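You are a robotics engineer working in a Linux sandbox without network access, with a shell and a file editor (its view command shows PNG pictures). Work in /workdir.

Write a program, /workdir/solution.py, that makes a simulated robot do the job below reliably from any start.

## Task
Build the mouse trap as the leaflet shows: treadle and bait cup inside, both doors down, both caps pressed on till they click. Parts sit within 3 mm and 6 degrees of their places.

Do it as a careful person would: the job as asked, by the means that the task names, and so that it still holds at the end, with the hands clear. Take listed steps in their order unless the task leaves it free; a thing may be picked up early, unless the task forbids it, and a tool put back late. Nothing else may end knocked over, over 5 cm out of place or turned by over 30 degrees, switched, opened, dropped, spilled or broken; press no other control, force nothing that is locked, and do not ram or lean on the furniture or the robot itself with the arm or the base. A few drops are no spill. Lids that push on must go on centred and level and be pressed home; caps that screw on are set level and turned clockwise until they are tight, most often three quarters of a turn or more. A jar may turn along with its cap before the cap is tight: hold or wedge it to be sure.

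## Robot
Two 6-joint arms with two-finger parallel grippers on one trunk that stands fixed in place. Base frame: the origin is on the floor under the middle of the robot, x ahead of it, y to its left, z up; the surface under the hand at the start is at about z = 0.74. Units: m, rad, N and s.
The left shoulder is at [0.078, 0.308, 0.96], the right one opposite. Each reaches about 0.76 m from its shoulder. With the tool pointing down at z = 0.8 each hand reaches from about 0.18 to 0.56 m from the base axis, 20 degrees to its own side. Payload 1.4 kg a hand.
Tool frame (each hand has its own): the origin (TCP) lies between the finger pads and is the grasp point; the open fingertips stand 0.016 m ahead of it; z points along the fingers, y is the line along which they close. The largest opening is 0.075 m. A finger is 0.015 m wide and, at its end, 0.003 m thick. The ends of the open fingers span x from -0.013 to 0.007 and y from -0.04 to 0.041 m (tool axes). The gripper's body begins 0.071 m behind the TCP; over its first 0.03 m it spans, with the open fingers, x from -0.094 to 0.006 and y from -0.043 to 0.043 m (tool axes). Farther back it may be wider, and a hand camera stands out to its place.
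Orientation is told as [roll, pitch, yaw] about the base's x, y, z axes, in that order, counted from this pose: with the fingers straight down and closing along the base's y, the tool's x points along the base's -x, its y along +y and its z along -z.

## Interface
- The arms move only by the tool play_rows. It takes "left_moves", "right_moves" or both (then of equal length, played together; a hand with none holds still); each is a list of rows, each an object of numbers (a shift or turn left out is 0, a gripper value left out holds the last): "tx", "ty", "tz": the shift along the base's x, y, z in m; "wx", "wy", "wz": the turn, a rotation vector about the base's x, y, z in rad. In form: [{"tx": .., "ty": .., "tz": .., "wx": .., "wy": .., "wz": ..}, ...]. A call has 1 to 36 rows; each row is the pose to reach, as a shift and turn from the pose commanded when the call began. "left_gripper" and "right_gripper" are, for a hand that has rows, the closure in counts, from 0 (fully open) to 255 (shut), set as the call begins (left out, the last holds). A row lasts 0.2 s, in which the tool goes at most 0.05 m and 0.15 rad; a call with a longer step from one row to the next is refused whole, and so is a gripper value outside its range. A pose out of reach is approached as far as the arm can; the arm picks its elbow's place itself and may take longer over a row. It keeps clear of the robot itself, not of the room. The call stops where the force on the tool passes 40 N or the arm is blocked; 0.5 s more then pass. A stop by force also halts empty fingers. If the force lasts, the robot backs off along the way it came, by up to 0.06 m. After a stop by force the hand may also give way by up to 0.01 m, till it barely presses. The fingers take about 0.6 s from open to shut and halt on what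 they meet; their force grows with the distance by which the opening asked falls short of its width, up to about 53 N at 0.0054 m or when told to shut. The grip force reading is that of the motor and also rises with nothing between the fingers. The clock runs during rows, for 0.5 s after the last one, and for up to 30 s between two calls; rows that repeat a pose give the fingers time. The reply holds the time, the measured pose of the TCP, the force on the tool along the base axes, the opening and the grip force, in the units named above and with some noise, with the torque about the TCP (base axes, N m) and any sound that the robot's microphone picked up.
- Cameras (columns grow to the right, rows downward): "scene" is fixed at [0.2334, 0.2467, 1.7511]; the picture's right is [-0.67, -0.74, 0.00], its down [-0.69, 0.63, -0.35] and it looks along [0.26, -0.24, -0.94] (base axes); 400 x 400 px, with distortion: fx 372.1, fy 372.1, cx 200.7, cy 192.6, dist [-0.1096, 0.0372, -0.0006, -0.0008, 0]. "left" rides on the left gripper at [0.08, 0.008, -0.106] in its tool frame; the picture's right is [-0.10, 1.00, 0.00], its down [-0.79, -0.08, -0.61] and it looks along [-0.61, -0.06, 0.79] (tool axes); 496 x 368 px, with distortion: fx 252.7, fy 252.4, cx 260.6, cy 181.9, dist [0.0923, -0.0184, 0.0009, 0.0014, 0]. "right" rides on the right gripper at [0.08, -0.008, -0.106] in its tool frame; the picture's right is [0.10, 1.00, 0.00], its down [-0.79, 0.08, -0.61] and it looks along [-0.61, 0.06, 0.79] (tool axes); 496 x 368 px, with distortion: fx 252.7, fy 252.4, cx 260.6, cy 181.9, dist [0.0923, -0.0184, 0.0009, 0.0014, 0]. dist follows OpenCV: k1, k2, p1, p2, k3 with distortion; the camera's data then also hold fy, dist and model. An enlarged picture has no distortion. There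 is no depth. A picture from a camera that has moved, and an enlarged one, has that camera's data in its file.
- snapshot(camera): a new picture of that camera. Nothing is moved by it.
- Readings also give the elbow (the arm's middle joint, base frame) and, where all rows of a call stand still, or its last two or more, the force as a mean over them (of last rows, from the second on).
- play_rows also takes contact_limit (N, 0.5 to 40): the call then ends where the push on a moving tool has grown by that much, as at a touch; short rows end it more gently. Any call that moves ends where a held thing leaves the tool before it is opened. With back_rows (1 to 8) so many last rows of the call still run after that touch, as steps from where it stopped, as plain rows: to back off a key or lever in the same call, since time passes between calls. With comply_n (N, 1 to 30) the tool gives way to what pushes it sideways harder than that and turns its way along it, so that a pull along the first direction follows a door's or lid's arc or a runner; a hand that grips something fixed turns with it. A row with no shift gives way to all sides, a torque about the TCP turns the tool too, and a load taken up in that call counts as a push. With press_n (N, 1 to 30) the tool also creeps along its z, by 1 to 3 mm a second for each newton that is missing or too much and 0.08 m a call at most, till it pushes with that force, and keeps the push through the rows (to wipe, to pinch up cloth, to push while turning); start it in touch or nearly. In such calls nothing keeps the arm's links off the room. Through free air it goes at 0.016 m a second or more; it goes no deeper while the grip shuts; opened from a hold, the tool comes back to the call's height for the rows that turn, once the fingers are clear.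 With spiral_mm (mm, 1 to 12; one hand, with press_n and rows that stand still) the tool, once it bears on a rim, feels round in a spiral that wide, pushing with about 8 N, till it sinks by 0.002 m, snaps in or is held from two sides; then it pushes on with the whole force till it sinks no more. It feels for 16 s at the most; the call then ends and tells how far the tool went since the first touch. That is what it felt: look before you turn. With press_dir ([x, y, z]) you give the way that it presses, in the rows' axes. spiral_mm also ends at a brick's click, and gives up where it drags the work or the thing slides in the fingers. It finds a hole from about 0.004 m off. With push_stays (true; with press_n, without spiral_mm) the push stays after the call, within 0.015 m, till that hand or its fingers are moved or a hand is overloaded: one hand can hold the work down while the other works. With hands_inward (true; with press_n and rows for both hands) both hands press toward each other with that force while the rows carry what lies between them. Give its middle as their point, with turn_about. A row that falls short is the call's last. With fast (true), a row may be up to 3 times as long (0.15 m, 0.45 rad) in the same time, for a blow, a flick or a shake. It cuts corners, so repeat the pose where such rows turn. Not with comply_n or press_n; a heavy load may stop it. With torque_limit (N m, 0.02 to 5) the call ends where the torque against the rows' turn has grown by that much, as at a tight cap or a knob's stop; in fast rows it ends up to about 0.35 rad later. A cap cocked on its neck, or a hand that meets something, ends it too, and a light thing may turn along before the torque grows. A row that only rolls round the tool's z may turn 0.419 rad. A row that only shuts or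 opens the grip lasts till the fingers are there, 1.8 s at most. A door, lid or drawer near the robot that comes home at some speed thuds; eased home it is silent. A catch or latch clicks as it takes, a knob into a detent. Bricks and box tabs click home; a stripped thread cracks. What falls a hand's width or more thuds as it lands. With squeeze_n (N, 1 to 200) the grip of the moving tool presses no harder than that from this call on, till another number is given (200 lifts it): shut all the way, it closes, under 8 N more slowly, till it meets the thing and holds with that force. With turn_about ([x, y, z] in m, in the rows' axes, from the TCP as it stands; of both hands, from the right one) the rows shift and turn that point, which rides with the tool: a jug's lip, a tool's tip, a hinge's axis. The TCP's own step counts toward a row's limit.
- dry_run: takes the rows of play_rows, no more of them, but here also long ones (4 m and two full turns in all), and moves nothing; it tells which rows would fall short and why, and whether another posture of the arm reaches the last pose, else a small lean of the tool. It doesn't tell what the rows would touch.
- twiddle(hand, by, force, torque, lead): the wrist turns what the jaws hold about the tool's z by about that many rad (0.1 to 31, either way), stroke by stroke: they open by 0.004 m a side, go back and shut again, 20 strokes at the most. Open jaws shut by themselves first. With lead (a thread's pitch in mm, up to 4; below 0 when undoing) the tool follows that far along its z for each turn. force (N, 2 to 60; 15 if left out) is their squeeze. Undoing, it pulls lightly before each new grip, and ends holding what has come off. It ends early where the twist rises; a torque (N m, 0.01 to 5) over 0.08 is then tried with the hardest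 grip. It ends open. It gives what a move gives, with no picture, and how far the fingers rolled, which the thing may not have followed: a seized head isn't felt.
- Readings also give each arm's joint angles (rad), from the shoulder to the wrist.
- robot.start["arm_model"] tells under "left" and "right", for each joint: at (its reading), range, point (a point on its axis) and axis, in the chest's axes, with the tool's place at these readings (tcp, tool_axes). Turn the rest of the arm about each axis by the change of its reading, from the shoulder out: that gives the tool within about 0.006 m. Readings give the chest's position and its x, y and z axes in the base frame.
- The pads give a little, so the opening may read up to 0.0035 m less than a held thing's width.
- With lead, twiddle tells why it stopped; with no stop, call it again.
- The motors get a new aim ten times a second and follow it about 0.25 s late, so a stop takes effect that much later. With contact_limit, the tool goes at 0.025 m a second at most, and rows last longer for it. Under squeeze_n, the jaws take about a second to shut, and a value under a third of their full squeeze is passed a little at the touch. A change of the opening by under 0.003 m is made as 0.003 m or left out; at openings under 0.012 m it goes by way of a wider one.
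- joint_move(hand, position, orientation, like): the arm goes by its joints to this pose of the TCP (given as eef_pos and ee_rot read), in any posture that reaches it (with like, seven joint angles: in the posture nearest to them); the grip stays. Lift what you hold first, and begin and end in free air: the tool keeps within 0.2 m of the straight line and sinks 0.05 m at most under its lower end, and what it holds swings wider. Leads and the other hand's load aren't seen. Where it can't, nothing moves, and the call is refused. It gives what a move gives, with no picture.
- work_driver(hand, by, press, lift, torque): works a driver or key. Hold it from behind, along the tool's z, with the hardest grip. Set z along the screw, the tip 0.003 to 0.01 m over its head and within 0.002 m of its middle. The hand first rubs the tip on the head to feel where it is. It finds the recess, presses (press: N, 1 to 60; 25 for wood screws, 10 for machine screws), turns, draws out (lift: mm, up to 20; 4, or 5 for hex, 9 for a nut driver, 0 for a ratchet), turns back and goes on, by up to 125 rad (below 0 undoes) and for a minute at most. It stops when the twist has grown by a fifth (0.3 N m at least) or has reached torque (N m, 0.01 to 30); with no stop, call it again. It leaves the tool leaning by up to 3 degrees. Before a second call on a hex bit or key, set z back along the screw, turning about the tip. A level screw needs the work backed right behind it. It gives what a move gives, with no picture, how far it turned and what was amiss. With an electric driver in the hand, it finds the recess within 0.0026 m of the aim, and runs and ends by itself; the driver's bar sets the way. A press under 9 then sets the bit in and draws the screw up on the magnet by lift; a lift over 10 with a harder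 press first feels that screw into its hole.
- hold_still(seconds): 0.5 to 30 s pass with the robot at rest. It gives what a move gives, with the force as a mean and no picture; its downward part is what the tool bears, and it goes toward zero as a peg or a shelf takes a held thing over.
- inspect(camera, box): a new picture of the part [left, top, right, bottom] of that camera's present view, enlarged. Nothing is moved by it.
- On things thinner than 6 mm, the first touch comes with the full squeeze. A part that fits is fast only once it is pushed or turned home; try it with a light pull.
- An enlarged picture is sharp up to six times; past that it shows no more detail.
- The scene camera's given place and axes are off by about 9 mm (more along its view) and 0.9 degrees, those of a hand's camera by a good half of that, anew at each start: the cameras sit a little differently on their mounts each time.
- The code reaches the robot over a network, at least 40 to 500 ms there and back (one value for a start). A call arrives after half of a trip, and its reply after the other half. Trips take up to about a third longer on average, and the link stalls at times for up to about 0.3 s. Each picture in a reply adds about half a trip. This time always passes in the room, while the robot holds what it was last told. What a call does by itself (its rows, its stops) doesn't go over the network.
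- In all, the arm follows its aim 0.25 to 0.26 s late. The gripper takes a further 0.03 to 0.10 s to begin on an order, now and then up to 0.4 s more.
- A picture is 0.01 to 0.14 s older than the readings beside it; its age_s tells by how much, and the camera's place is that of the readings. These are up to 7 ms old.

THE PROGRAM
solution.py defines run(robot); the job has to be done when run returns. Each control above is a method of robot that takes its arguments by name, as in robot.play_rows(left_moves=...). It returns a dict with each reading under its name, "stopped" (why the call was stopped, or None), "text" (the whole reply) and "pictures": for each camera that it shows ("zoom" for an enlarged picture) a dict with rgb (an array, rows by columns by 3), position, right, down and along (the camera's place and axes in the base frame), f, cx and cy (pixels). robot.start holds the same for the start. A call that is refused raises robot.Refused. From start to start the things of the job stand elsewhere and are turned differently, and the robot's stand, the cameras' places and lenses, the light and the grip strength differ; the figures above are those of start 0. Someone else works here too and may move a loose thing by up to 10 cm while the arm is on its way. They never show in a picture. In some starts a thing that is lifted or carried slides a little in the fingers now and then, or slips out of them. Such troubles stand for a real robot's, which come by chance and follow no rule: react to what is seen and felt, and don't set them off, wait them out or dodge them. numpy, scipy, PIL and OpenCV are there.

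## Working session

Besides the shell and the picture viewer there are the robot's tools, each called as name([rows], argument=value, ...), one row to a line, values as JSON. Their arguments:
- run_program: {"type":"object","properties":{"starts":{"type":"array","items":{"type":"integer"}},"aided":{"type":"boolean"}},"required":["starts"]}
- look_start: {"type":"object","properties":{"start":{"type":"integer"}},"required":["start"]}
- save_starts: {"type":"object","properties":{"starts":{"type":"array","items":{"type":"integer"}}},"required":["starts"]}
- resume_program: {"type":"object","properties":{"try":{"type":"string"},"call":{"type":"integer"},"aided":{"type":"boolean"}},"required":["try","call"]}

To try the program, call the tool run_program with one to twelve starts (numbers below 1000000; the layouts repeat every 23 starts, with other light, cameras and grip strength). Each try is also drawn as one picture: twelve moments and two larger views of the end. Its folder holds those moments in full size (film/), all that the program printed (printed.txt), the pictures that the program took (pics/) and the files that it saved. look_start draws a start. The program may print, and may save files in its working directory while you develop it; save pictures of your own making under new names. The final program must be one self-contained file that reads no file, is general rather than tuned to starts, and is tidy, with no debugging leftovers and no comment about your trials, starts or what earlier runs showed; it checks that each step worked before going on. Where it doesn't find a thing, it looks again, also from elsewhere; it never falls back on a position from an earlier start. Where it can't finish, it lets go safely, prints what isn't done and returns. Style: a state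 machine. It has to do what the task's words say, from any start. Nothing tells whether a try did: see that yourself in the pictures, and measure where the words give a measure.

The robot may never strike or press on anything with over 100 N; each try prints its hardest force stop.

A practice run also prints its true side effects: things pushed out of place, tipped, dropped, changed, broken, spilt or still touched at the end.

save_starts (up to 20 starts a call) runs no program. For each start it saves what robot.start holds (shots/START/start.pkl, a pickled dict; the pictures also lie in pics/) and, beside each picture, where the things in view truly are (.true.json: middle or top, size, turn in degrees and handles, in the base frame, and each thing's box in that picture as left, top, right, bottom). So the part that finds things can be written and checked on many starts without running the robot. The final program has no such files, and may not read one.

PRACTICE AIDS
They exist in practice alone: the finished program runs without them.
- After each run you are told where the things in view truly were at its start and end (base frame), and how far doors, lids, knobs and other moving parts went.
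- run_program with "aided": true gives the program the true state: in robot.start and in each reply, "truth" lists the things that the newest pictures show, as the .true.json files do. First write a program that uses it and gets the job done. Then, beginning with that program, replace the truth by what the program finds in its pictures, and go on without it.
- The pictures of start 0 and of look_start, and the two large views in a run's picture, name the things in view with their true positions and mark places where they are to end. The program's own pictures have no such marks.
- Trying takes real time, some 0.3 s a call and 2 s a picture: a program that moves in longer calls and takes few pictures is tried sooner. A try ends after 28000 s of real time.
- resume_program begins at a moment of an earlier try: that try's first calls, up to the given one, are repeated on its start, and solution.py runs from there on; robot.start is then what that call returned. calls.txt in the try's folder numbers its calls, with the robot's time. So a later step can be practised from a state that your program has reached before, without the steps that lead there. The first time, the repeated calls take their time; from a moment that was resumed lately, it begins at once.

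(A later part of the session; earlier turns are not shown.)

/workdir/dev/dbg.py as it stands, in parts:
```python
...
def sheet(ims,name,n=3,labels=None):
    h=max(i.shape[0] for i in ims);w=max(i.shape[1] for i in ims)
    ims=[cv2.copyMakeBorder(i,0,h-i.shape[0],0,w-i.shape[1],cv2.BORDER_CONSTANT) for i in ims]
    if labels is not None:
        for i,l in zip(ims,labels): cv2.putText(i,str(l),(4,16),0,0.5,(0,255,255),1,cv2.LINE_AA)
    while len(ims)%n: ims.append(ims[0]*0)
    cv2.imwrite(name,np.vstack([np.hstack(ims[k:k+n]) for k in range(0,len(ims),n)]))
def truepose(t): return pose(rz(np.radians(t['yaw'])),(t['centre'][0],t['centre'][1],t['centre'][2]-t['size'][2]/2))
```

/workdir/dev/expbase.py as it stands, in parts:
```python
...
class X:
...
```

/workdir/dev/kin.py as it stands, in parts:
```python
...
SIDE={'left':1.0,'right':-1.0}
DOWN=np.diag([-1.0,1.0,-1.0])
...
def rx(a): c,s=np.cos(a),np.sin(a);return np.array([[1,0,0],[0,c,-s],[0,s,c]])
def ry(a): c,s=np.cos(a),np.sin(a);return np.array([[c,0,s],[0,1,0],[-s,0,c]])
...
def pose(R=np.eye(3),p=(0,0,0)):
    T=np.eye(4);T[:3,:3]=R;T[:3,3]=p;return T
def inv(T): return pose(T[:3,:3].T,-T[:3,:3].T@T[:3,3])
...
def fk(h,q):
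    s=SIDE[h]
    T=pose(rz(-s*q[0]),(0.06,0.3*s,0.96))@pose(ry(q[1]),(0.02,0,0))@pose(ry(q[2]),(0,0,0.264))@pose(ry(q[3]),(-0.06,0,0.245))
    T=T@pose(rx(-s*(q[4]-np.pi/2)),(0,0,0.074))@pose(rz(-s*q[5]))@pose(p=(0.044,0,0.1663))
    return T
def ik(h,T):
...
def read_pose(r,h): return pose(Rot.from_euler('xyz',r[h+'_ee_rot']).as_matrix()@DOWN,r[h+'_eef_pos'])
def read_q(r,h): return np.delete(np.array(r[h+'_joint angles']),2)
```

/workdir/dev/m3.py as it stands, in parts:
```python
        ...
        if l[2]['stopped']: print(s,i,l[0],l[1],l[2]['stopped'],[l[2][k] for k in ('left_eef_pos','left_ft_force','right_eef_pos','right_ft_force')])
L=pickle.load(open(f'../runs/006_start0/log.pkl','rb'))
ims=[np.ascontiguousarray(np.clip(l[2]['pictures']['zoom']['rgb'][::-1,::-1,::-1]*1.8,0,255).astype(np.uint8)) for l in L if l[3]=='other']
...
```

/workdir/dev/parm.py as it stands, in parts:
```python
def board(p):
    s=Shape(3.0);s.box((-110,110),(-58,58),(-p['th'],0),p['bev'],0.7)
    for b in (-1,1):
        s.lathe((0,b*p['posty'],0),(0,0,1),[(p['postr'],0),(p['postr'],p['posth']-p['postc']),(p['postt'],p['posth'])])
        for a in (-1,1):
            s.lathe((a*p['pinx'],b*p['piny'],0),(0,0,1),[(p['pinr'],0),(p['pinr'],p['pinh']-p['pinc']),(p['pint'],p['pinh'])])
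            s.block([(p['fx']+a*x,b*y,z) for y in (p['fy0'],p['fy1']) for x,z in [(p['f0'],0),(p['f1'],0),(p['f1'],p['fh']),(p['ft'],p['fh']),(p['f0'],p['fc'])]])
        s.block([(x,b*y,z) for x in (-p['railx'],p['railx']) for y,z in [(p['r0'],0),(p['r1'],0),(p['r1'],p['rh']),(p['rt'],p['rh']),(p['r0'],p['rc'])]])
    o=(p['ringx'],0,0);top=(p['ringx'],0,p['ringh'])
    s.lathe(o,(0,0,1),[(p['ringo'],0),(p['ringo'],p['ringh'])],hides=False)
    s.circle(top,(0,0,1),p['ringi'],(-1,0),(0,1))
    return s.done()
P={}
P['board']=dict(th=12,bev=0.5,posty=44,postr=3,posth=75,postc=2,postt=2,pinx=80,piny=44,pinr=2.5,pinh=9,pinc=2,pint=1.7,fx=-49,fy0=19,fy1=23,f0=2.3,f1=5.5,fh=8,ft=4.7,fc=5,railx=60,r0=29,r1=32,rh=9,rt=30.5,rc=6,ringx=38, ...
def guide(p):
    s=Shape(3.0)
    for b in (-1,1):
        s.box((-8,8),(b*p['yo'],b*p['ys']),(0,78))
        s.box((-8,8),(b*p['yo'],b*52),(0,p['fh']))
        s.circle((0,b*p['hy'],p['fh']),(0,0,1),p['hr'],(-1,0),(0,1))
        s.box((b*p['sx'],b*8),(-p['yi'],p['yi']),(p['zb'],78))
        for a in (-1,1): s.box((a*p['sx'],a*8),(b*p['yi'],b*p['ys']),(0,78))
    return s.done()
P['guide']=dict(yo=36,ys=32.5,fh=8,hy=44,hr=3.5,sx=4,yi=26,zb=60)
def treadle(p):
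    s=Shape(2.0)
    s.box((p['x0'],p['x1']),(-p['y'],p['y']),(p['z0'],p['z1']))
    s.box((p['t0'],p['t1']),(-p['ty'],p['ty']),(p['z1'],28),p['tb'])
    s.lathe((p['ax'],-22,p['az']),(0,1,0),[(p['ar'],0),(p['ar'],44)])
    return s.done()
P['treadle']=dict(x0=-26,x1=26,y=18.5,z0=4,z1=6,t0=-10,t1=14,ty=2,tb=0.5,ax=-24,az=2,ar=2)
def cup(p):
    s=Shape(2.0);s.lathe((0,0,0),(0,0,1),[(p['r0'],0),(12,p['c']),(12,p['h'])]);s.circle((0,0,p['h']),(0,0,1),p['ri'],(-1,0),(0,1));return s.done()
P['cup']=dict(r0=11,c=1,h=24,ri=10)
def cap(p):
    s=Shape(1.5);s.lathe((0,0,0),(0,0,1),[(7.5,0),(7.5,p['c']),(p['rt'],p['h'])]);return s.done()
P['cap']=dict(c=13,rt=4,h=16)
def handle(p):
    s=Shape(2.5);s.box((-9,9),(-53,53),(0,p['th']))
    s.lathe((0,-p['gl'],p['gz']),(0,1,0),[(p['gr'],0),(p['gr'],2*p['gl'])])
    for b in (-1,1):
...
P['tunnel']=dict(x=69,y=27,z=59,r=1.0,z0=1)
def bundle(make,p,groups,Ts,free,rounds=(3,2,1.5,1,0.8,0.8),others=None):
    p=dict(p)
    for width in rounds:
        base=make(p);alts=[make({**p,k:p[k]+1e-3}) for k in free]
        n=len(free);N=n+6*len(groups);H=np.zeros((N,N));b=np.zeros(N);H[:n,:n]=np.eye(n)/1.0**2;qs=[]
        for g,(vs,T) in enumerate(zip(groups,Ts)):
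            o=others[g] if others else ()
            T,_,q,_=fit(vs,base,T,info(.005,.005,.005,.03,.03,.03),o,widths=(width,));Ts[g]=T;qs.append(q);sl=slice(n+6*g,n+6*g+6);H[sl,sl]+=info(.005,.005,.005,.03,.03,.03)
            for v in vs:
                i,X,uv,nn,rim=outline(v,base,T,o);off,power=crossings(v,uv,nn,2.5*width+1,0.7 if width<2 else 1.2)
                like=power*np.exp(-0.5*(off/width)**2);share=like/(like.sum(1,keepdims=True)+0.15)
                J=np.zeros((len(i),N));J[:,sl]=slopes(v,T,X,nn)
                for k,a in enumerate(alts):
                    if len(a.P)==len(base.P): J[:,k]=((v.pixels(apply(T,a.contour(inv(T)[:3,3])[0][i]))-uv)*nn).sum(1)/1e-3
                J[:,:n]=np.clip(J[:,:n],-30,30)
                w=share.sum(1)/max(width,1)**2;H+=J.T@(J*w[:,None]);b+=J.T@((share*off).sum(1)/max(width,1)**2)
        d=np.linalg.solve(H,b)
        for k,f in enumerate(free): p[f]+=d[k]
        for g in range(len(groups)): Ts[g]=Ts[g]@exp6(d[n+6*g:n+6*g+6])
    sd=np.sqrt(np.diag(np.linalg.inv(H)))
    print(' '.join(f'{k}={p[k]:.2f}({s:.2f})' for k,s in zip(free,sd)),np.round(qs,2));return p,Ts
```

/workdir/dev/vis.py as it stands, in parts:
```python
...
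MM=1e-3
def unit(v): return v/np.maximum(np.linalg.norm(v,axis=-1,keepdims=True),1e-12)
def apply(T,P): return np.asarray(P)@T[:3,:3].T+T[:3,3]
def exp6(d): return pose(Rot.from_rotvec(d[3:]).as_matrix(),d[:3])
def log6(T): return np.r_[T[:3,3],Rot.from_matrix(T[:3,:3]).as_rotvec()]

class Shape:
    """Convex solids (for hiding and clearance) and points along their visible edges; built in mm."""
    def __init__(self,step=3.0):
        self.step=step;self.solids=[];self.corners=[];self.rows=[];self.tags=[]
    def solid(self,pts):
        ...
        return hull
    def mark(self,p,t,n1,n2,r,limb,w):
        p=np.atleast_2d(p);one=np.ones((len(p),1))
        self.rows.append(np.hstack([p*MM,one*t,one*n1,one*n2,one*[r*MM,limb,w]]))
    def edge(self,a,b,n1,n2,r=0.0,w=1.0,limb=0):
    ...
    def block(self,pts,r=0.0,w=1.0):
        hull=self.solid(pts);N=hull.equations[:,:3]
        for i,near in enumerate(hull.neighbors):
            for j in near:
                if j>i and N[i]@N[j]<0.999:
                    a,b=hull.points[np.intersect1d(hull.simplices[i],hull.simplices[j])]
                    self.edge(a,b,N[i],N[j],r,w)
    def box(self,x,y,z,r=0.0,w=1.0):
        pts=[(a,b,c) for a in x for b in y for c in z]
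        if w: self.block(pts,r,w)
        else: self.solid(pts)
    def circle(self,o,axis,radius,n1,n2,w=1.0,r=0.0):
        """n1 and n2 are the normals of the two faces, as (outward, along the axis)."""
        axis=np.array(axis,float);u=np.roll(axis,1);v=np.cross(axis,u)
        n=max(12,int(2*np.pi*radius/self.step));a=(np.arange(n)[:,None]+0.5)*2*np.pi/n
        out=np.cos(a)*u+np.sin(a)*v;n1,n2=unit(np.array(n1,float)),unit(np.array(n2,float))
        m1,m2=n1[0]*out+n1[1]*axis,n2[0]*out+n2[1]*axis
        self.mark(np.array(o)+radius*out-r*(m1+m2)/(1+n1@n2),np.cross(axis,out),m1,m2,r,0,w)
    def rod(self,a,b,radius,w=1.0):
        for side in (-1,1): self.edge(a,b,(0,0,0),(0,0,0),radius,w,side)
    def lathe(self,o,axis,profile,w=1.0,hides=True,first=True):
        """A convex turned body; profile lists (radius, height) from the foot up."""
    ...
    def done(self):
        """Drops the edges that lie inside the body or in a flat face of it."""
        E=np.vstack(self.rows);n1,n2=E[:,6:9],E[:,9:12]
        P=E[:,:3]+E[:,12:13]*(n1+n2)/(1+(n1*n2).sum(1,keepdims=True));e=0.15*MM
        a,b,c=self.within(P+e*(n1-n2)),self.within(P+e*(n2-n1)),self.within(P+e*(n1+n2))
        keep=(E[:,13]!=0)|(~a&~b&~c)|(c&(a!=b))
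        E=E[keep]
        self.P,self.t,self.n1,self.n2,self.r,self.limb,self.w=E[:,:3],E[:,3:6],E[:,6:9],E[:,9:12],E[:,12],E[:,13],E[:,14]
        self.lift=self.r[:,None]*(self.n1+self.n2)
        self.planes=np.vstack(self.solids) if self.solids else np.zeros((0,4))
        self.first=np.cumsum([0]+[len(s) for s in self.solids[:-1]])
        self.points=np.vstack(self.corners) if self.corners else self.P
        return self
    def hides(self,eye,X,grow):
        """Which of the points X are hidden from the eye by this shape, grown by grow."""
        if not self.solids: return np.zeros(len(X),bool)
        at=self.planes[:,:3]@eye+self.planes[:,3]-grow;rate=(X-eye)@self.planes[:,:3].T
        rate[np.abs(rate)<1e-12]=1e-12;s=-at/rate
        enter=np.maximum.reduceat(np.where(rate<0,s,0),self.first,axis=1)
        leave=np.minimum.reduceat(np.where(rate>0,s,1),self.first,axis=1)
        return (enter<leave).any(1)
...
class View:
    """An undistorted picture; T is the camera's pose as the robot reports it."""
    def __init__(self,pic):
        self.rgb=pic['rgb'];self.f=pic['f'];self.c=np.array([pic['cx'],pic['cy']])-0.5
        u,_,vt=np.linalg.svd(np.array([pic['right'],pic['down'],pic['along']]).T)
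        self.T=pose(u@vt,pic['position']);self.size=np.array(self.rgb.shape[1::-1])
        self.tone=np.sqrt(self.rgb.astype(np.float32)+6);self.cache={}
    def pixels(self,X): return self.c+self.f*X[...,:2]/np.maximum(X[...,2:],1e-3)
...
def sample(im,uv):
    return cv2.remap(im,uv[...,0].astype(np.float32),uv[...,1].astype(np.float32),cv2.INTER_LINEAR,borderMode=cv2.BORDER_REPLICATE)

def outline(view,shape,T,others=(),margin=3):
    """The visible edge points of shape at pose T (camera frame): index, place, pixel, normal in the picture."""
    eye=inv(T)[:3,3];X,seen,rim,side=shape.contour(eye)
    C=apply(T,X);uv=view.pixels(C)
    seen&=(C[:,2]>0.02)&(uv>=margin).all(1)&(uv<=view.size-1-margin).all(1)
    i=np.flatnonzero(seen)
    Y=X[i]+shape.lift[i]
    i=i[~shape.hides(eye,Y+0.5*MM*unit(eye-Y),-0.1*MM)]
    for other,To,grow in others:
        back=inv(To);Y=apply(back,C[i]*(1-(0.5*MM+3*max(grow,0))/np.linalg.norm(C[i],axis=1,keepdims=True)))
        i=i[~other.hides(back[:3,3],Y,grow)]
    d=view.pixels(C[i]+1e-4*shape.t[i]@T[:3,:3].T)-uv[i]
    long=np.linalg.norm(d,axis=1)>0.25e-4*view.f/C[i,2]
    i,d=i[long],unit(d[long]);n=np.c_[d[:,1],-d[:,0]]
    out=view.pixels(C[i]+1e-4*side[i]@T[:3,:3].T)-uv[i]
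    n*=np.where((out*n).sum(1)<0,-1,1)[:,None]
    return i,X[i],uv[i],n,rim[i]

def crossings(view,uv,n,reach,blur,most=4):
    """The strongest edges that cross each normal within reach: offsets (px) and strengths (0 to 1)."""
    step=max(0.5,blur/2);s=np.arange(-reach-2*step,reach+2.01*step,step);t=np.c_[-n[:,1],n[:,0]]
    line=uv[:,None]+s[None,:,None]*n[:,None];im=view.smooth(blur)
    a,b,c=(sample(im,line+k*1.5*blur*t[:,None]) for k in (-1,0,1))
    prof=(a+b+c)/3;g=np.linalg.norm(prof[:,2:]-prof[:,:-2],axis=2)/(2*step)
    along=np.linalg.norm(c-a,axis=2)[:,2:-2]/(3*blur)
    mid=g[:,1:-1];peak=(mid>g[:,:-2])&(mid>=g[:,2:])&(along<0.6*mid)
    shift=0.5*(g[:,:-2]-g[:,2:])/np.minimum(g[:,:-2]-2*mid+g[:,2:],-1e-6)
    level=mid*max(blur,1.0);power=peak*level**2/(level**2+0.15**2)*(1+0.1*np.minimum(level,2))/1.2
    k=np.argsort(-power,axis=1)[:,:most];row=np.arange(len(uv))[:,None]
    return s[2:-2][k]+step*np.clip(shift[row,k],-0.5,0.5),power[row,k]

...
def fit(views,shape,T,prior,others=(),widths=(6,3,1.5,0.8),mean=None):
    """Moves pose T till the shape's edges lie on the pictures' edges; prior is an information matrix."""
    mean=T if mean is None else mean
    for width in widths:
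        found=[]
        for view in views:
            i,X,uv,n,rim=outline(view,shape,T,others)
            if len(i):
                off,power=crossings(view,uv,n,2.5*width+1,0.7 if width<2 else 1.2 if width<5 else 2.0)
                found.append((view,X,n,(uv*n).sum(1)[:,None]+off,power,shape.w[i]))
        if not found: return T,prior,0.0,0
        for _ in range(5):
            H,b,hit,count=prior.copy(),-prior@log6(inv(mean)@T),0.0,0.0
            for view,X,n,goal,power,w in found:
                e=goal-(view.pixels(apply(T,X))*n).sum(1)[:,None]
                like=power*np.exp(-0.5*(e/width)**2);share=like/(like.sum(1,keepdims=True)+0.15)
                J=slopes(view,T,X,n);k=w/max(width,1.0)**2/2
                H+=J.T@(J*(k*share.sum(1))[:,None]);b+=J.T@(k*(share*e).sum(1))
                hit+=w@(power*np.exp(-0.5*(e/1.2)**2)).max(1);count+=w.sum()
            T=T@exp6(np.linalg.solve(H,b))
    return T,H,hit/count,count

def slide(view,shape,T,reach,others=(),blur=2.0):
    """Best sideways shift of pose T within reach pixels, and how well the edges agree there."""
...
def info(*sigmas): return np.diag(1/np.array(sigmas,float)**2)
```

View /tmp/a.png

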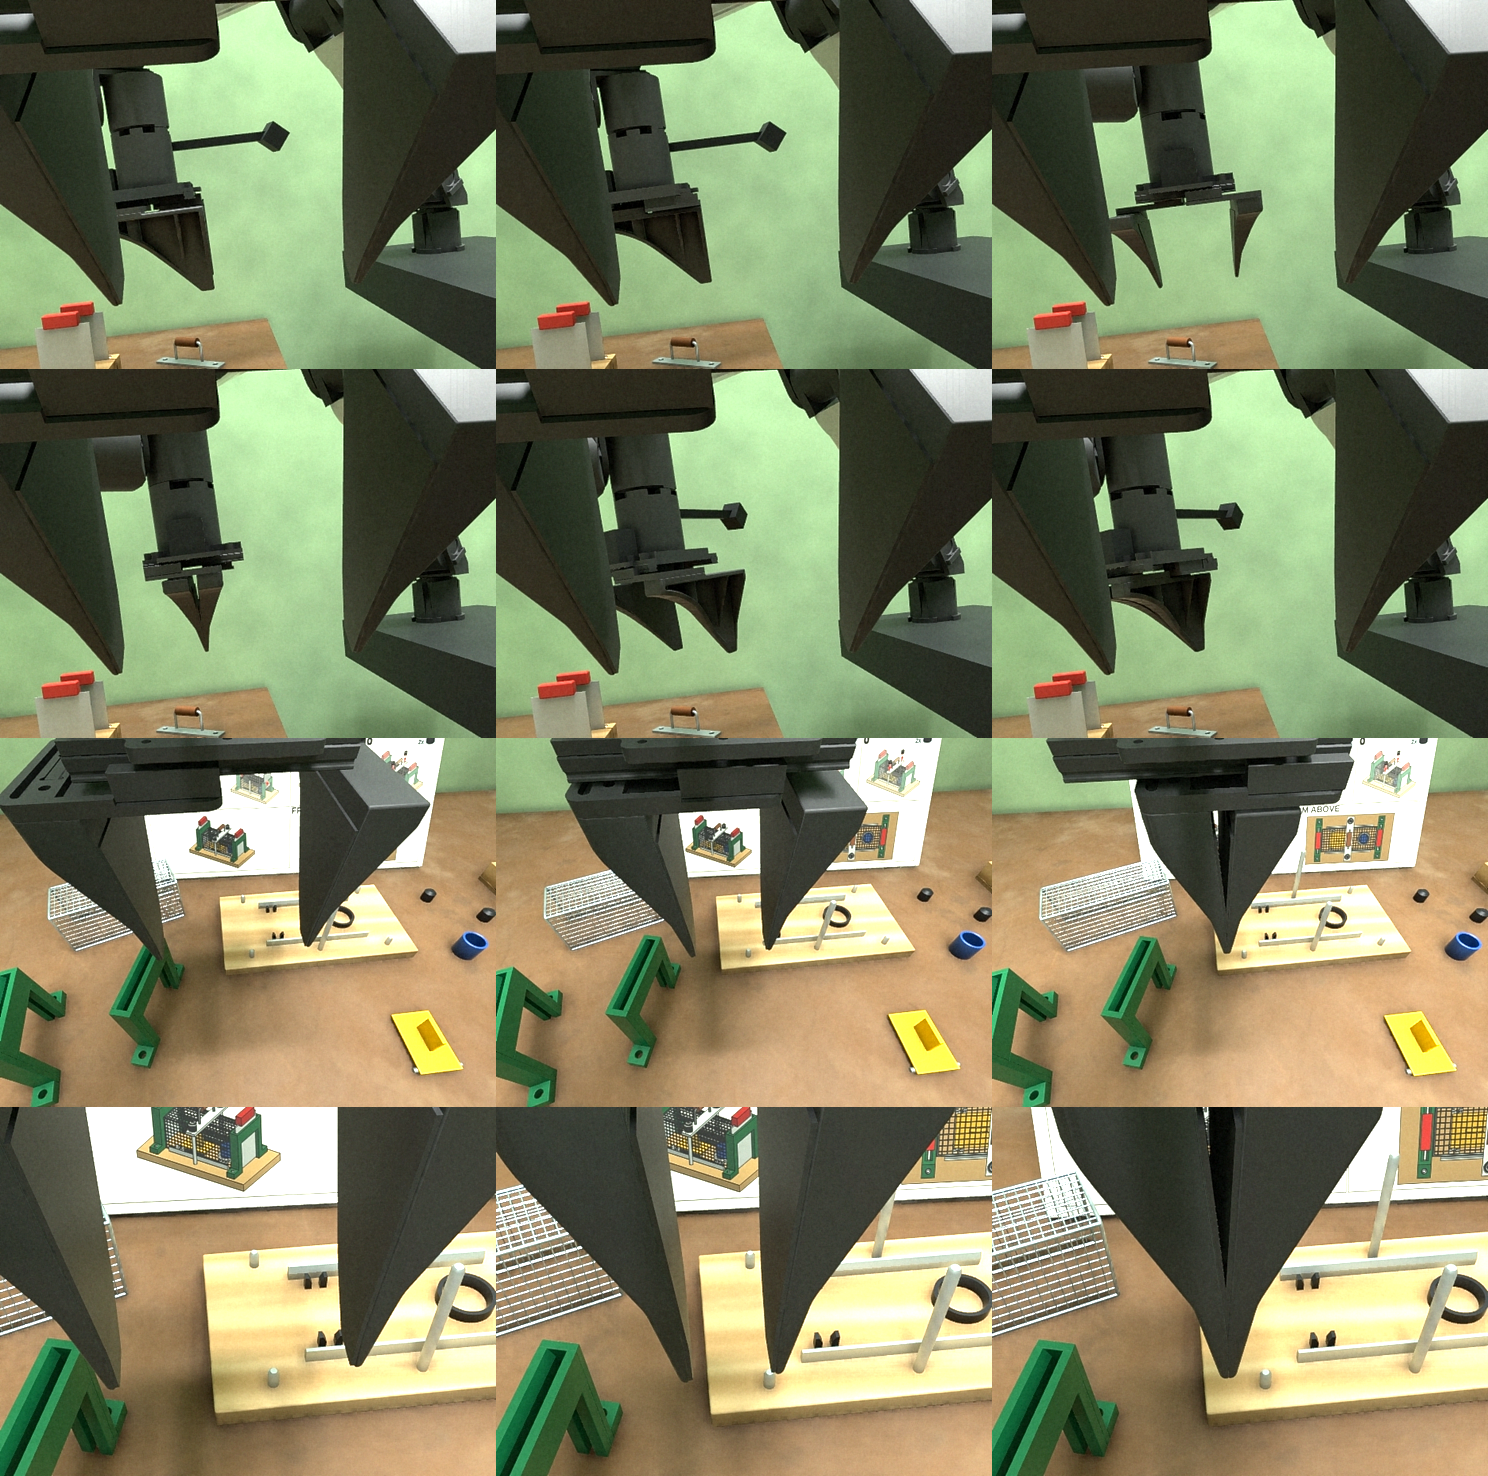

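```bash
cd /workdir/dev; python3 - <<'EOF'
s=open('vis.py').read()
s=s.replace("""        self.step=step;self.solids=[];self.corners=[];self.rows=[];self.tags=[]""","""        self.step=step;self.solids=[];self.corners=[];self.rows=[];self.cue=cue""")
s=s.replace("def __init__(self,step=3.0):","def __init__(self,step=3.0,cue=(0,0,0)):")
s=s.replace("""    def mark(self,p,t,n1,n2,r,limb,w):""","""    def mark(self,p,t,n1,n2,r,limb,w,hole=False):""")
s=s.replace("one*[r*MM,limb,w]]))","one*[r*MM,limb,w,hole],one*self.cue]))")
s=s.replace("np.cross(axis,out),m1,m2,r,0,w)","np.cross(axis,out),m1,m2,r,0,w,n1[0]<0)")
s=s.replace("keep=(E[:,13]!=0)|(~a&~b&~c)|(c&(a!=b))","keep=(E[:,13]!=0)|(E[:,15]!=0)|(~a&~b&~c)|(c&(a!=b))")
s=s.replace("        self.lift=","        self.cues=E[:,16:19]\n        self.lift=")
s=s.replace("def crossings(view,uv,n,reach,blur,most=4):","def crossings(view,uv,n,cue,reach,blur,most=4):")
s=s.replace("""    k=np.argsort(-power""","""    hue=(np.log(prof)*cue[:,None]).sum(2);change=np.linalg.norm(np.log(prof[:,4:]/prof[:,:-4]),axis=2)
    power*=np.clip(1+6*(hue[:,:-4]-hue[:,4:])/(change+0.01),0.2,1)
    k=np.argsort(-power""")
s=s.replace("return i,X[i],uv[i],n,rim[i]","""cue=shape.cues[i]*rim[i,None]
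    if shape.solids and len(i):
        Y=X[i]+0.7*MM*side[i]+shape.lift[i];cue[shape.hides(eye,Y+0.3*unit(Y-eye),0)&shape.plain]=0
    return i,X[i],uv[i],n,cue""")
s=s.replace("""        self.planes=np.vstack""","""        self.plain=len(np.unique(self.cues,axis=0))==1
        self.planes=np.vstack""")
s=s.replace("""            i,X,uv,n,rim=outline(view,shape,T,others)
            if len(i):
                off,power=crossings(view,uv,n,2.5""","""            i,X,uv,n,cue=outline(view,shape,T,others)
            if len(i):
                off,power=crossings(view,uv,n,cue,2.5""")
s=s.replace("MM=1e-3\n","MM=1e-3\nGREY,BLACK,GREEN,YELLOW,BLUE,RED,NONE=(-0.7,0,0.7),(-0.6,-0.6,-0.6),(-0.7,0.7,0),(0.3,0.5,-0.8),(-0.7,0,0.7),(0.7,-0.7,0),(0,0,0)\n")
open('vis.py','w').write(s)
s=open('parm.py').read()
b=s[s.index('def bundle'):].replace("off,power=crossings(v,uv,nn,2.5","off,power=crossings(v,uv,nn,rim,2.5")
open('parm.py','w').write('''
def board(p):
    s=Shape(3.0);s.box((-110,110),(-58,58),(-p['th'],0),p['bev'],0.7)
    for b in (-1,1):
        s.cue=GREY
        s.lathe((0,b*p['posty'],0),(0,0,1),[(p['postr'],0),(p['postr'],p['posth']-p['postc']),(p['postt'],p['posth'])])
        s.block([(x,b*y,z) for x in (-p['railx'],p['railx']) for y,z in [(p['r0'],0),(p['r1'],0),(p['r1'],p['rh']),(p['rt'],p['rh']),(p['r0'],p['rc'])]],w=0.6)
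        for a in (-1,1):
            s.cue=GREY
            s.lathe((a*p['pinx'],b*p['piny'],0),(0,0,1),[(p['pinr'],0),(p['pinr'],p['pinh']-p['pinc']),(p['pint'],p['pinh'])])
            s.cue=BLACK
            s.block([(p['fx']+a*x,b*y,z) for y in (p['fy0'],p['fy1']) for x,z in [(p['f0'],0),(p['f1'],0),(p['f1'],p['fh']),(p['ft'],p['fh']),(p['f0'],p['fc'])]])
    o=(p['ringx'],0,0);top=(p['ringx'],0,p['ringh'])
    s.lathe(o,(0,0,1),[(p['ringo'],0),(p['ringo'],p['ringh'])],hides=False)
    s.circle(top,(0,0,1),p['ringi'],(-1,0),(0,1))
    return s.done()
P={}
P['board']=dict(th=14,bev=1.3,posty=43,postr=3,posth=73.6,postc=1.4,postt=2,pinx=78.8,piny=44,pinr=2.9,pinh=11,pinc=1.5,pint=1.7,fx=-45.4,fy0=19.7,fy1=24.3,f0=2.8,f1=6.1,fh=9.1,ft=5.4,fc=5.2,railx=60,r0=28.6,r1=32.6,rh=9,rt=30.5,rc=4.9,ringx=38,ringo=16.4,ringh=7,ringi=13.9)
def guide(p):
    s=Shape(3.0,GREEN)
    for b in (-1,1):
        s.box((-8,8),(b*p['yo'],b*p['ys']),(0,p['h']))
        s.box((-8,8),(b*p['yo'],b*p['ye']),(0,p['fh']))
        s.circle((0,b*p['hy'],p['fh']),(0,0,1),p['hr'],(-1,0),(0,1))
        s.box((b*p['sx'],b*8),(-p['yi'],p['yi']),(p['zb'],p['h']))
        for a in (-1,1): s.box((a*p['sx'],a*8),(b*p['yi'],b*p['ys']),(0,p['h']))
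    return s.done()
P['guide']=dict(yo=36.3,ys=32.3,fh=9,hy=44,hr=3.7,sx=4.2,yi=26.2,zb=58,h=78,ye=52)
def treadle(p):
    s=Shape(2.0,YELLOW)
    s.box((p['x0'],p['x1']),(-p['y'],p['y']),(p['z0'],p['z1']))
    s.box((p['t0'],p['t1']),(-p['ty'],p['ty']),(p['z1'],p['h']),p['tb'])
    s.cue=GREY
    for b in (-1,1): s.lathe((p['ax'],b*(p['y']),p['az']),(0,b,0),[(p['ar'],0),(p['ar'],p['al']-p['y'])],first=False)
    return s.done()
P['treadle']=dict(x0=-24.5,x1=25.5,y=18.4,z0=4.5,z1=6.2,t0=-9,t1=11.4,ty=1.9,tb=0.5,ax=-23,az=2.3,ar=2.3,al=22,h=28)
def cup(p):
    s=Shape(2.0,BLUE);s.lathe((0,0,0),(0,0,1),[(p['r0'],0),(12,p['c']),(12,p['h'])]);s.circle((0,0,p['h']),(0,0,1),p['ri'],(-1,0),(0,1));return s.done()
P['cup']=dict(r0=11,c=1.3,h=24,ri=10)
def cap(p):
    s=Shape(1.5,BLACK);s.lathe((0,0,0),(0,0,1),[(7.5,0),(7.5,p['c']),(p['rt'],p['h'])]);return s.done()
P['cap']=dict(c=13.25,rt=4,h=16.3)
def handle(p):
    s=Shape(2.5,GREY);s.box((-p['w'],p['w']),(-53,53),(0,p['th']))
    for b in (-1,1):
        s.circle((0,b*p['hy'],p['th']),(0,0,1),p['hr'],(-1,0),(0,1))
        s.rod((0,b*p['ly'],p['th']+2),(0,b*p['ly'],p['gz']-5),p['lr'])
    s.cue=NONE;s.lathe((0,-p['gl'],p['gz']),(0,1,0),[(p['gr'],0),(p['gr'],2*p['gl'])])
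    return s.done()
P['handle']=dict(th=3,gl=17,gz=31.5,gr=6.5,hy=43,hr=3.8,ly=22,lr=2,w=9)
def door(p):
    s=Shape(3.0,GREY);s.box((-p['t'],p['t']),(-31,31),(0,p['h']))
    s.cue=RED;s.box((-p['gx'],p['gx']),(-p['gl'],p['gl']),(p['g0'],102),p['b'])
    return s.done()
P['door']=dict(t=1.2,h=87,gl=20,g0=86,b=2,gx=6)
def tunnel(p):
    s=Shape(4.0,GREY);x,y,z,r=p['x'],p['y'],p['z'],p['r']
    for b in (-1,1):
        s.rod((-x,b*y,z),(x,b*y,z),r);s.rod((-x,b*y,p['z0']),(x,b*y,p['z0']),r);s.rod((b*x,-y,z),(b*x,y,z),r)
        for a in (-1,1): s.rod((a*x,b*y,p['z0']),(a*x,b*y,z),r)
    return s.done()
P['tunnel']=dict(x=69,y=27,z=59,r=1.0,z0=1)
'''+b)
EOF
cat > m4.py <<'EOF'
for f in ['kin','vis','dbg','parm']: exec(open(f+'.py').read())
s=board(P['board']);out=[]
for st in (0,14,22,17):
    L=pickle.load(open(f'../runs/006_start{st}/log.pkl','rb'))
    t=[t for l in L for t in l[2]['truth'] if t['name']=='trap board'][0];B=truepose(t)@pose(p=(0,0,0.014))
    for l in L:
        if l[3] in('cal','small'):
            v=View(l[2]['pictures']['zoom']);T=inv(v.T)@B
            T,sc=slide(v,s,T,50,blur=3.0)
            T,H,q,c=fit([v],s,T,info(.01,.01,.01,.05,.05,.05),widths=(6,4,3,1.5))
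            T,H,q,c=fit([v],s,T,info(.01,.01,.01,.05,.05,.05),widths=(1.5,1,0.8))
            h=l[1]['camera'];out.append((st,h,l[3],read_q(l[4],h),read_pose(l[4],h),v.T,T,H,q,B))
    print(st,np.round([o[8] for o in out if o[0]==st],2))
pickle.dump(out,open('cal.pkl','wb'))
EOF
time python3 m4.py
cat > m5.py <<'EOF'
for f in ['kin','vis','dbg','parm']: exec(open(f+'.py').read())
out=pickle.load(open('cal.pkl','rb'))
for st in (0,14):
  for h in SIDE:
    o=[x for x in out if x[0]==st and x[1]==h]
    print(st,h,'mount',log6(inv(o[0][4])@o[0][5]),log6(inv(o[5][4])@o[5][5]))
    M=inv(o[0][4])@o[0][5]
    for a,b in zip(o[13:],o[14:]):
        Ta=a[9]@inv(a[6])@inv(M);Tb=b[9]@inv(b[6])@inv(M)
        print('  vis',np.round((Tb-Ta)[:3,3]*1e3,2),'read',np.round((b[5]@inv(M)-a[5]@inv(M))[:3,3]*1e3,2),'eef',np.round((b[4]-a[4])[:3,3]*1e3,2),'rot',np.round(np.degrees(log6(Tb@inv(Ta))[3:]),2),np.round(np.degrees(log6(b[5]@inv(a[5]))[3:]),2))
EOF
python3 m5.py
```

```text
0 [0.78 0.78 0.77 0.75 0.75 0.76 0.8  0.8  0.71 0.78 0.79 0.74 0.77 0.71 0.71 0.71 0.7  0.71 0.71 0.71 0.72 0.71 0.65 0.72 0.75 0.66 0.34 0.76 0.76 0.25 0.76 0.72 0.76
 0.76 0.7  0.7  0.7  0.71 0.7  0.7  0.7  0.7  0.69 0.7 ]
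14 [0.78 0.78 0.76 0.75 0.7  0.79 0.8  0.78 0.7  0.8  0.79 0.78 0.78 0.73 0.73 0.74 0.73 0.74 0.73 0.74 0.73 0.73 0.7  0.75 0.7  0.73 0.72 0.73 0.72 0.72 0.72 0.7  0.71
 0.7  0.73 0.74 0.74 0.75 0.74 0.74 0.74 0.74 0.74 0.74]
22 [0.74 0.74 0.74 0.8  0.74 0.72 0.8  0.78 0.77 0.74 0.79 0.77 0.79 0.74 0.75 0.75 0.75 0.74 0.76 0.75 0.76 0.74 0.69 0.74 0.66 0.76 0.71 0.73 0.78 0.72 0.72 0.7  0.79
 0.74 0.7  0.74 0.74 0.73 0.72 0.72 0.72 0.72 0.72 0.74]
17 [0.77 0.78 0.75 0.73 0.76 0.77 0.72 0.68 0.75 0.75 0.72 0.75 0.73 0.74 0.76 0.73 0.74 0.74 0.74 0.74 0.73 0.73 0.7  0.82 0.71 0.79 0.71 0.82 0.75 0.74 0.82 0.73 0.71
 0.78 0.8  0.8  0.79 0.79 0.79 0.79 0.79 0.79 0.79 0.79]
0 left mount [ 0.0797  0.0068 -0.1066 -0.4974 -0.5475  1.6003] [ 0.0785  0.007  -0.1059 -0.4978 -0.5477  1.6008]
  vis [ 1.46 -0.27 -0.18] read [1.67 0.66 0.19] eef [1.8 0.5 0.2] rot [-0.03 -0.19  0.02] [ 0.01 -0.08  0.12]
  vis [-2.01  0.68 -0.17] read [-2.18  0.24 -0.39] eef [-2.2  0.1 -0.7] rot [0.1  0.34 0.  ] [ 0.04  0.2  -0.03]
  vis [-0.32  2.55  0.2 ] read [-0.11  2.79  0.21] eef [-0.5  2.8  0.8] rot [-0.04 -0.08  0.05] [ 0.01 -0.02  0.15]
  vis [ 0.19 -0.41  0.19] read [-0.5  -2.27  0.23] eef [-0.1 -2.1 -0.2] rot [-0.04  0.03  0.08] [-0.   -0.02 -0.22]
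  vis [ 0.75 -0.97  2.45] read [ 1.12 -0.71  2.63] eef [ 0.8 -0.8  2.8] rot [-0.04 -0.25 -0.06] [-0.05 -0.14 -0.02]
  vis [-0.52  0.17 -2.33] read [-0.88 -0.11 -2.02] eef [-0.5  0.  -2.1] rot [-0.01  0.07  0.01] [ 0.01  0.1  -0.02]
  vis [ 1.13 -0.39  0.63] read [1.37 0.1  0.33] eef [1.3 0.3 0.5] rot [-0.01 -0.07 -0.  ] [-0.01 -0.1   0.09]
  vis [-0.03 -0.09  0.02] read [-0.12  0.12 -0.43] eef [-0.1  0.1 -0.4] rot [0.05 0.07 0.02] [0.   0.02 0.01]
0 right mount [ 0.0793 -0.0076 -0.1069 -0.5331 -0.4847  1.4158] [ 0.0794 -0.0077 -0.1078 -0.5363 -0.4838  1.4159]
  vis [0.97 1.01 1.09] read [ 2.63 -0.27  0.79] eef [ 2.6 -0.4  0.9] rot [ 0.19 -0.3   0.09] [ 0.16 -0.16 -0.11]
  vis [-1.88 -2.   -2.72] read [-3.31 -0.52 -1.87] eef [-3.  -0.6 -2.3] rot [-0.54  0.55 -0.06] [-0.45  0.43  0.19]
  vis [1.5  2.97 2.91] read [1.26 3.7  2.29] eef [1.4 3.7 3.2] rot [ 0.52 -0.43 -0.  ] [ 0.46 -0.39  0.02]
  vis [-2.56 -2.63 -2.44] read [-1.53 -4.2  -2.08] eef [-1.9 -4.2 -2.8] rot [-0.49  0.45 -0.02] [-0.46  0.43 -0.18]
  vis [0.91 0.91 5.05] read [0.66 0.97 4.59] eef [0.7 1.  4.6] rot [ 0.47 -0.47  0.01] [ 0.42 -0.39  0.03]
  vis [-0.47 -0.57 -5.32] read [-0.18 -0.72 -5.09] eef [-0.1 -0.8 -4.9] rot [-0.41  0.41  0.02] [-0.36  0.33 -0.06]
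  vis [0.81 0.82 2.36] read [1.04 0.49 1.92] eef [1.  0.5 1.9] rot [ 0.31 -0.28 -0.02] [ 0.24 -0.24  0.02]
  vis [ 0.38  0.28 -1.03] read [ 0.12  1.21 -0.6 ] eef [-0.1  1.2 -0.2] rot [-0.1   0.08  0.04] [-0.04  0.06  0.04]
14 left mount [ 0.0803  0.0082 -0.1067 -0.4947 -0.5499  1.6024] [ 0.0801  0.0072 -0.1067 -0.4955 -0.5497  1.6021]
  vis [ 3.   -0.07  1.17] read [2.93 0.2  1.03] eef [3.4 0.2 0.9] rot [-0.07 -0.23 -0.11] [-0.02 -0.18  0.02]
  vis [-3.7   0.53 -1.14] read [-3.52  0.33 -0.68] eef [-3.9  0.1 -0.6] rot [0.05 0.27 0.01] [ 0.06  0.27 -0.06]
  vis [0.3  2.23 0.09] read [ 0.13  2.81 -0.55] eef [ 0.3  3.  -0.7] rot [0.12 0.12 0.04] [0.02 0.03 0.07]
  vis [ 0.29 -1.31  0.86] read [ 0.38 -3.41  1.05] eef [ 0.2 -3.2  1.1] rot [-0.11 -0.27  0.03] [-0.03 -0.19 -0.22]
  vis [ 0.56 -0.09  2.48] read [ 0.26 -0.35  2.75] eef [ 0.2 -0.4  2.4] rot [-0.05 -0.08 -0.03] [-0.04 -0.09  0.01]
  vis [-1.42  0.06 -3.07] read [-1.3   0.77 -2.92] eef [-0.9  0.7 -2.6] rot [0.04 0.18 0.03] [0.04 0.23 0.09]
  vis [ 0.53 -0.25  0.75] read [0.53 0.11 0.19] eef [0.5 0.  0.2] rot [ 0.04 -0.04  0.01] [-0.01 -0.06  0.02]
  vis [-0.01 -0.1  -0.19] read [ 0.   -0.    0.01] eef [0.  0.  0.1] rot [ 0.01 -0.03  0.  ] [-0. -0. -0.]
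14 right mount [ 0.0795 -0.0083 -0.1069 -0.5339 -0.4849  1.4162] [ 0.0791 -0.0081 -0.1066 -0.5333 -0.4839  1.4158]
  vis [ 1.52 -0.91 -1.09] read [ 1.84 -1.25 -1.08] eef [ 2.1 -1.  -0.7] rot [-0.17  0.08 -0.1 ] [-0.18  0.08 -0.14]
  vis [-0.98 -1.71 -3.12] read [-2.61 -0.29 -2.36] eef [-2.8 -0.8 -2.6] rot [-0.51  0.29 -0.08] [-0.41  0.25  0.16]
  vis [1.14 3.61 3.08] read [0.79 4.11 2.43] eef [0.7 4.7 2.5] rot [ 0.6  -0.29  0.01] [ 0.51 -0.24  0.04]
  vis [-1.84 -3.39 -2.46] read [-1.21 -4.26 -1.99] eef [-1.2 -4.5 -1.7] rot [-0.56  0.29  0.01] [-0.48  0.26 -0.12]
  vis [-0.03  0.01  4.02] read [ 0.02 -0.08  4.01] eef [-0.1  0.   3.6] rot [ 0.26 -0.18 -0.01] [ 0.24 -0.14  0.01]
  vis [-0.11 -0.13 -4.36] read [-0.18 -0.35 -4.21] eef [ 0.  -0.2 -4.4] rot [-0.19  0.14 -0.01] [-0.17  0.1  -0.  ]
  vis [1.08 1.72 3.44] read [2.24 1.14 2.73] eef [2.1 1.4 2.6] rot [ 0.57 -0.32  0.1 ] [ 0.47 -0.28 -0.07]
  vis [ 0.23  0.53 -0.41] read [-0.23  0.95 -0.37] eef [-0.2  0.5 -0.2] rot [-0.06  0.02 -0.03] [-0.05  0.03  0.04]
real	0m28.332s
user	0m54.100s
sys	0m1.198s
```

```bash
cd /workdir/dev; cat > m6.py <<'EOF'
for f in ['kin','vis','dbg','parm']: exec(open(f+'.py').read())
from scipy.optimize import least_squares
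out=pickle.load(open('cal.pkl','rb'))
MOUNT={h:np.mean([inv(o[4])@o[5] for o in out if o[1]==h],0) for h in SIDE}
for h in SIDE:
    u,_,vt=np.linalg.svd(MOUNT[h][:3,:3]);MOUNT[h][:3,:3]=u@vt;print(h,log6(MOUNT[h]),MOUNT[h][:3,:3].T)
def torque(h,q):
    # gravity load on each joint from point masses, as lever arms
    def height(q):
        s=SIDE[h];T=pose(ry(q[1]));a=T@[0,0,0.13,1];T=T@pose(ry(q[2]),(0,0,0.264));b=T@[-0.05,0,0.12,1]
        T=T@pose(ry(q[3]),(-0.06,0,0.245));c=T@[0,0,0.05,1];T=T@pose(rx(-s*(q[4]-np.pi/2)),(0,0,0.074));d=T@[0,0,0.06,1]
        return 9.81*(1.47*a[2]+0.98*b[2]+0.8*c[2]+0.75*d[2])
    return np.array([-(height(q+1e-5*e)-height(q))/1e-5 for e in np.eye(6)])
for st in (0,14,22,17):
  L=pickle.load(open(f'../runs/006_start{st}/log.pkl','rb'))
  for h in SIDE:
    dirs=[];errs=[];prev=None
    for k,l in enumerate(L):
        if l[3]=='cal' and l[1]['camera']==h:
            c=L[k-2][1];qc=ik(h,pose(Rot.from_euler('xyz',c['orientation']).as_matrix()@DOWN,c['position']));q=read_q(l[4],h)
            dirs.append(np.sign(qc-read_q(L[k-3][4],h)));errs.append(q-qc)
    dirs=np.array(dirs);errs=np.array(errs)
    o=[x for x in out if x[0]==st and x[1]==h and x[2]=='cal'];ok=[x[8]>0.5 for x in o]
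    tq=np.array([torque(h,x[3]) for x in o]);qs=[ik(h,x[5]@inv(MOUNT[h])) for x in o]
    def res(p):
        r=[]
        for x,q,t,d,g in zip(o,qs,tq,dirs,ok):
            if not g or q is None: continue
            qq=q+p[:6]+p[12:18]*t+p[18:24]*np.where(np.abs(t)>0.05,np.sign(t)*0,-d)
            B=x[9]@exp6(np.r_[p[24:26],0,0,0,p[26]])
            e=log6(inv(fk(h,qq)@MOUNT[h]@exp6(p[6:12])@x[6])@B);r+=list(e/np.r_[[3e-4]*3,[1.5e-3]*3])
        return np.r_[r,p[:6]/0.03,p[6:9]/0.005,p[9:12]/0.01,p[12:18]/0.03,p[18:24]/0.005,p[24:26]/0.0004,p[26]/0.005]
    r=least_squares(res,np.zeros(27));p=r.x;e=r.fun[:-27].reshape(-1,6)*np.r_[[.3]*3,[.086]*3]
    print(st,h,'off',np.round(p[:6]*1e3,1),'comp',np.round(p[12:18]*1e3,1),'back',np.round(p[18:24]*1e3,1),'\n    mount',np.round(p[6:12]*1e3,1),'rms',np.round(e.std(0),2),'lag',np.round((errs*dirs).mean(0)*1e3,1),'mean',np.round(errs.mean(0)*1e3,1),'sd',np.round((errs-dirs*(errs*dirs).mean(0)).std(0)*1e3,1))
print(tq[:4])
EOF
python3 m6.py
```

```text
left [ 0.0797  0.0079 -0.1065 -0.4965 -0.5474  1.6016] [[-0.0975  0.9952 -0.    ]
 [-0.787  -0.0771 -0.6121]
 [-0.6092 -0.0596  0.7908]]
right [ 0.0793 -0.0078 -0.1069 -0.5335 -0.4839  1.4155] [[ 0.0974  0.9952  0.    ]
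 [-0.787   0.077  -0.6122]
 [-0.6093  0.0596  0.7907]]
0 left off [ 11.9 -47.9  62.9 -52.1  22.5  24.1] comp [-0.   2.  -5.6  9.5 42.9 -0. ] back [ 0.1  0.   0.  -1.  -0.  -0.1] 
    mount [-3.5 -2.2  2.3 -7.8  2.4  0.6] rms [0.83 0.58 0.43 0.16 0.16 0.08] lag [-0.3 -2.  -2.7 -1.4 -3.4 -2.6] mean [ 0.1 -0.2  0.5 -0.2  0.4  0.5] sd [1.1 2.9 3.7 3.5 2.5 2.2]
0 right off [  -1.    12.3 -207.3  135.4   44.1    6.6] comp [-0.   3.3 10.5 32.2 -6.9  0. ] back [-4.3 -0.   0.  -0.  -3.8 -8.6] 
    mount [ 1.  -6.9 14.6  5.8  5.9  4.9] rms [7.11 5.9  9.63 0.92 1.1  0.28] lag [ 0.1 -1.1 -1.2 -5.7 -1.9 -1.9] mean [-0.4  2.1 -4.9  1.6 -1.  -0.5] sd [ 0.9  6.6 13.1  7.   2.2  1.6]
14 left off [-20.9 -24.8  26.8 -26.9 -60.6  -5.9] comp [ 0.   1.4 -2.5  7.3 30.   0. ] back [ 0.  -0.   0.   0.1 -1.7 -0.1] 
    mount [-1.   3.1 -0.5 -4.3 -4.7 -2.1] rms [0.49 0.47 0.42 0.1  0.12 0.08] lag [-0.5 -1.3 -1.2 -2.1 -2.9 -1.4] mean [ 0.1  1.5 -1.7  0.6  0.6  1.2] sd [1.4 2.8 4.8 3.9 2.2 1.6]
14 right off [  7.1   3.3 -16.2   3.7  25.1 -27.3] comp [ 0.   0.1  2.2  5.3 29.5  0. ] back [-1.  -0.  -0.  -0.   1.5  0. ] 
    mount [ 4.1 -3.4  5.9  4.6  5.  -2.5] rms [0.67 0.4  0.32 0.07 0.06 0.09] lag [ 0.2 -1.7 -0.8 -1.6 -2.4 -1.8] mean [-0.1 -0.7  2.6 -1.8 -1.  -0.2] sd [0.8 3.2 6.8 4.7 1.7 2.1]
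22 left off [ 8.3 -2.7 -7.2 -4.5 16.4 -5. ] comp [-0.   0.3  1.8  5.8 17.3 -0. ] back [ 0.3  0.  -0.   1.   0.6  0.5] 
    mount [-6.9 -2.6  0.2 -2.7 -1.5  3.8] rms [0.36 0.35 0.42 0.07 0.08 0.11] lag [-0.5 -2.6 -2.6 -2.1 -4.1 -3.7] mean [-0.  -0.8  0.9 -1.5 -0.2 -0.4] sd [0.9 2.9 5.7 4.8 2.2 1.6]
22 right off [-23.7  37.2 -64.   50.6 -35.3 -68. ] comp [-0.  -0.8  6.4  5.7 15.5  0. ] back [-0.4  0.  -0.   0.   0.4  0.6] 
    mount [  5.4   3.1  -6.5   5.4   3.5 -10.2] rms [0.7  0.41 0.58 0.11 0.09 0.11] lag [-0.2 -1.2  0.4 -4.  -2.2 -1.9] mean [ 0.4 -0.1  0.7 -0.6  0.8  0.2] sd [1.  3.6 8.2 4.2 1.8 2.7]
17 left off [ -4.5  43.6 -75.4  55.1   9.3 -17.1] comp [ 0.  -1.3  8.2  6.1  3.9  0. ] back [ 0.4 -0.  -0.   0.   3.1  1. ] 
    mount [-2.6 -1.5 -7.4  6.6 -2.9  1.7] rms [0.58 0.53 0.39 0.17 0.13 0.13] lag [-0.2 -3.1 -3.2 -4.4 -2.3 -1.8] mean [ 0.5 -1.6  2.4 -3.   0.5  0.3] sd [1.3 3.3 5.9 9.  2.9 2.1]
17 right off [-18.8  58.3 -21.9  90.9  -4.2 -42.3] comp [-0.  -0.9 -9.  39.6 40.1  0. ] back [-0.   0.  -0.   0.   0.8  1.1] 
    mount [ 0.5  5.3 14.2 -1.5  4.8 -2.8] rms [1.31 2.26 2.34 0.46 0.3  0.07] lag [ 0.4 -1.7 -0.1 -6.2 -2.3 -2.5] mean [-0.2  1.3 -1.5 -4.5 -0.6 -0.5] sd [ 0.9  3.1  4.9 15.2  2.5  2.9]
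[[-0.     10.6229  5.2263  0.1662  0.1281 -0.    ]
 [-0.     12.1574  5.5094  0.4489  0.0938 -0.    ]
 [-0.      8.0286  5.4097  0.5434 -0.1108 -0.    ]
 [-0.     10.4982  5.3781  0.3511  0.1886 -0.    ]]
```

```bash
cd /workdir/dev; cat > m7.py <<'EOF'
for f in ['kin','vis','dbg','parm']: exec(open(f+'.py').read())
L=pickle.load(open(f'../runs/006_start0/log.pkl','rb'))
O=[l for l in L if l[3]=='other'];ims=[]
for k,ax in [(1,0),(2,1),(3,1)]:
    l=O[k];v=View(l[2]['pictures']['zoom']);T=inv(v.T)@read_pose(l[4],'right')
    u,z=np.meshgrid(np.arange(-140,130,0.5),np.arange(-230,50,0.5))
    X=np.stack([u,0*u+10,z] if ax==0 else [0*u-10,u,z],-1)*1e-3
    im=np.clip(sample(v.rgb,v.pixels(apply(T,X)))[:,:,::-1]*2.2,0,255).astype(np.uint8)
    for a in range(-140,130,20): cv2.line(im,((a+140)*2,0),((a+140)*2,560),(0,0,255) if a==0 else (200,120,0),1);cv2.putText(im,str(a),((a+140)*2,555),0,0.35,(0,0,255))
    for a in range(-220,50,20): cv2.line(im,(0,(a+230)*2),(540,(a+230)*2),(0,0,255) if a==0 else (200,120,0),1);cv2.putText(im,str(a),(0,(a+230)*2),0,0.35,(0,0,255))
    ims.append(im)
sheet(ims,'/tmp/a.png',3)
EOF
python3 m7.py
```

```text
(no output)
```

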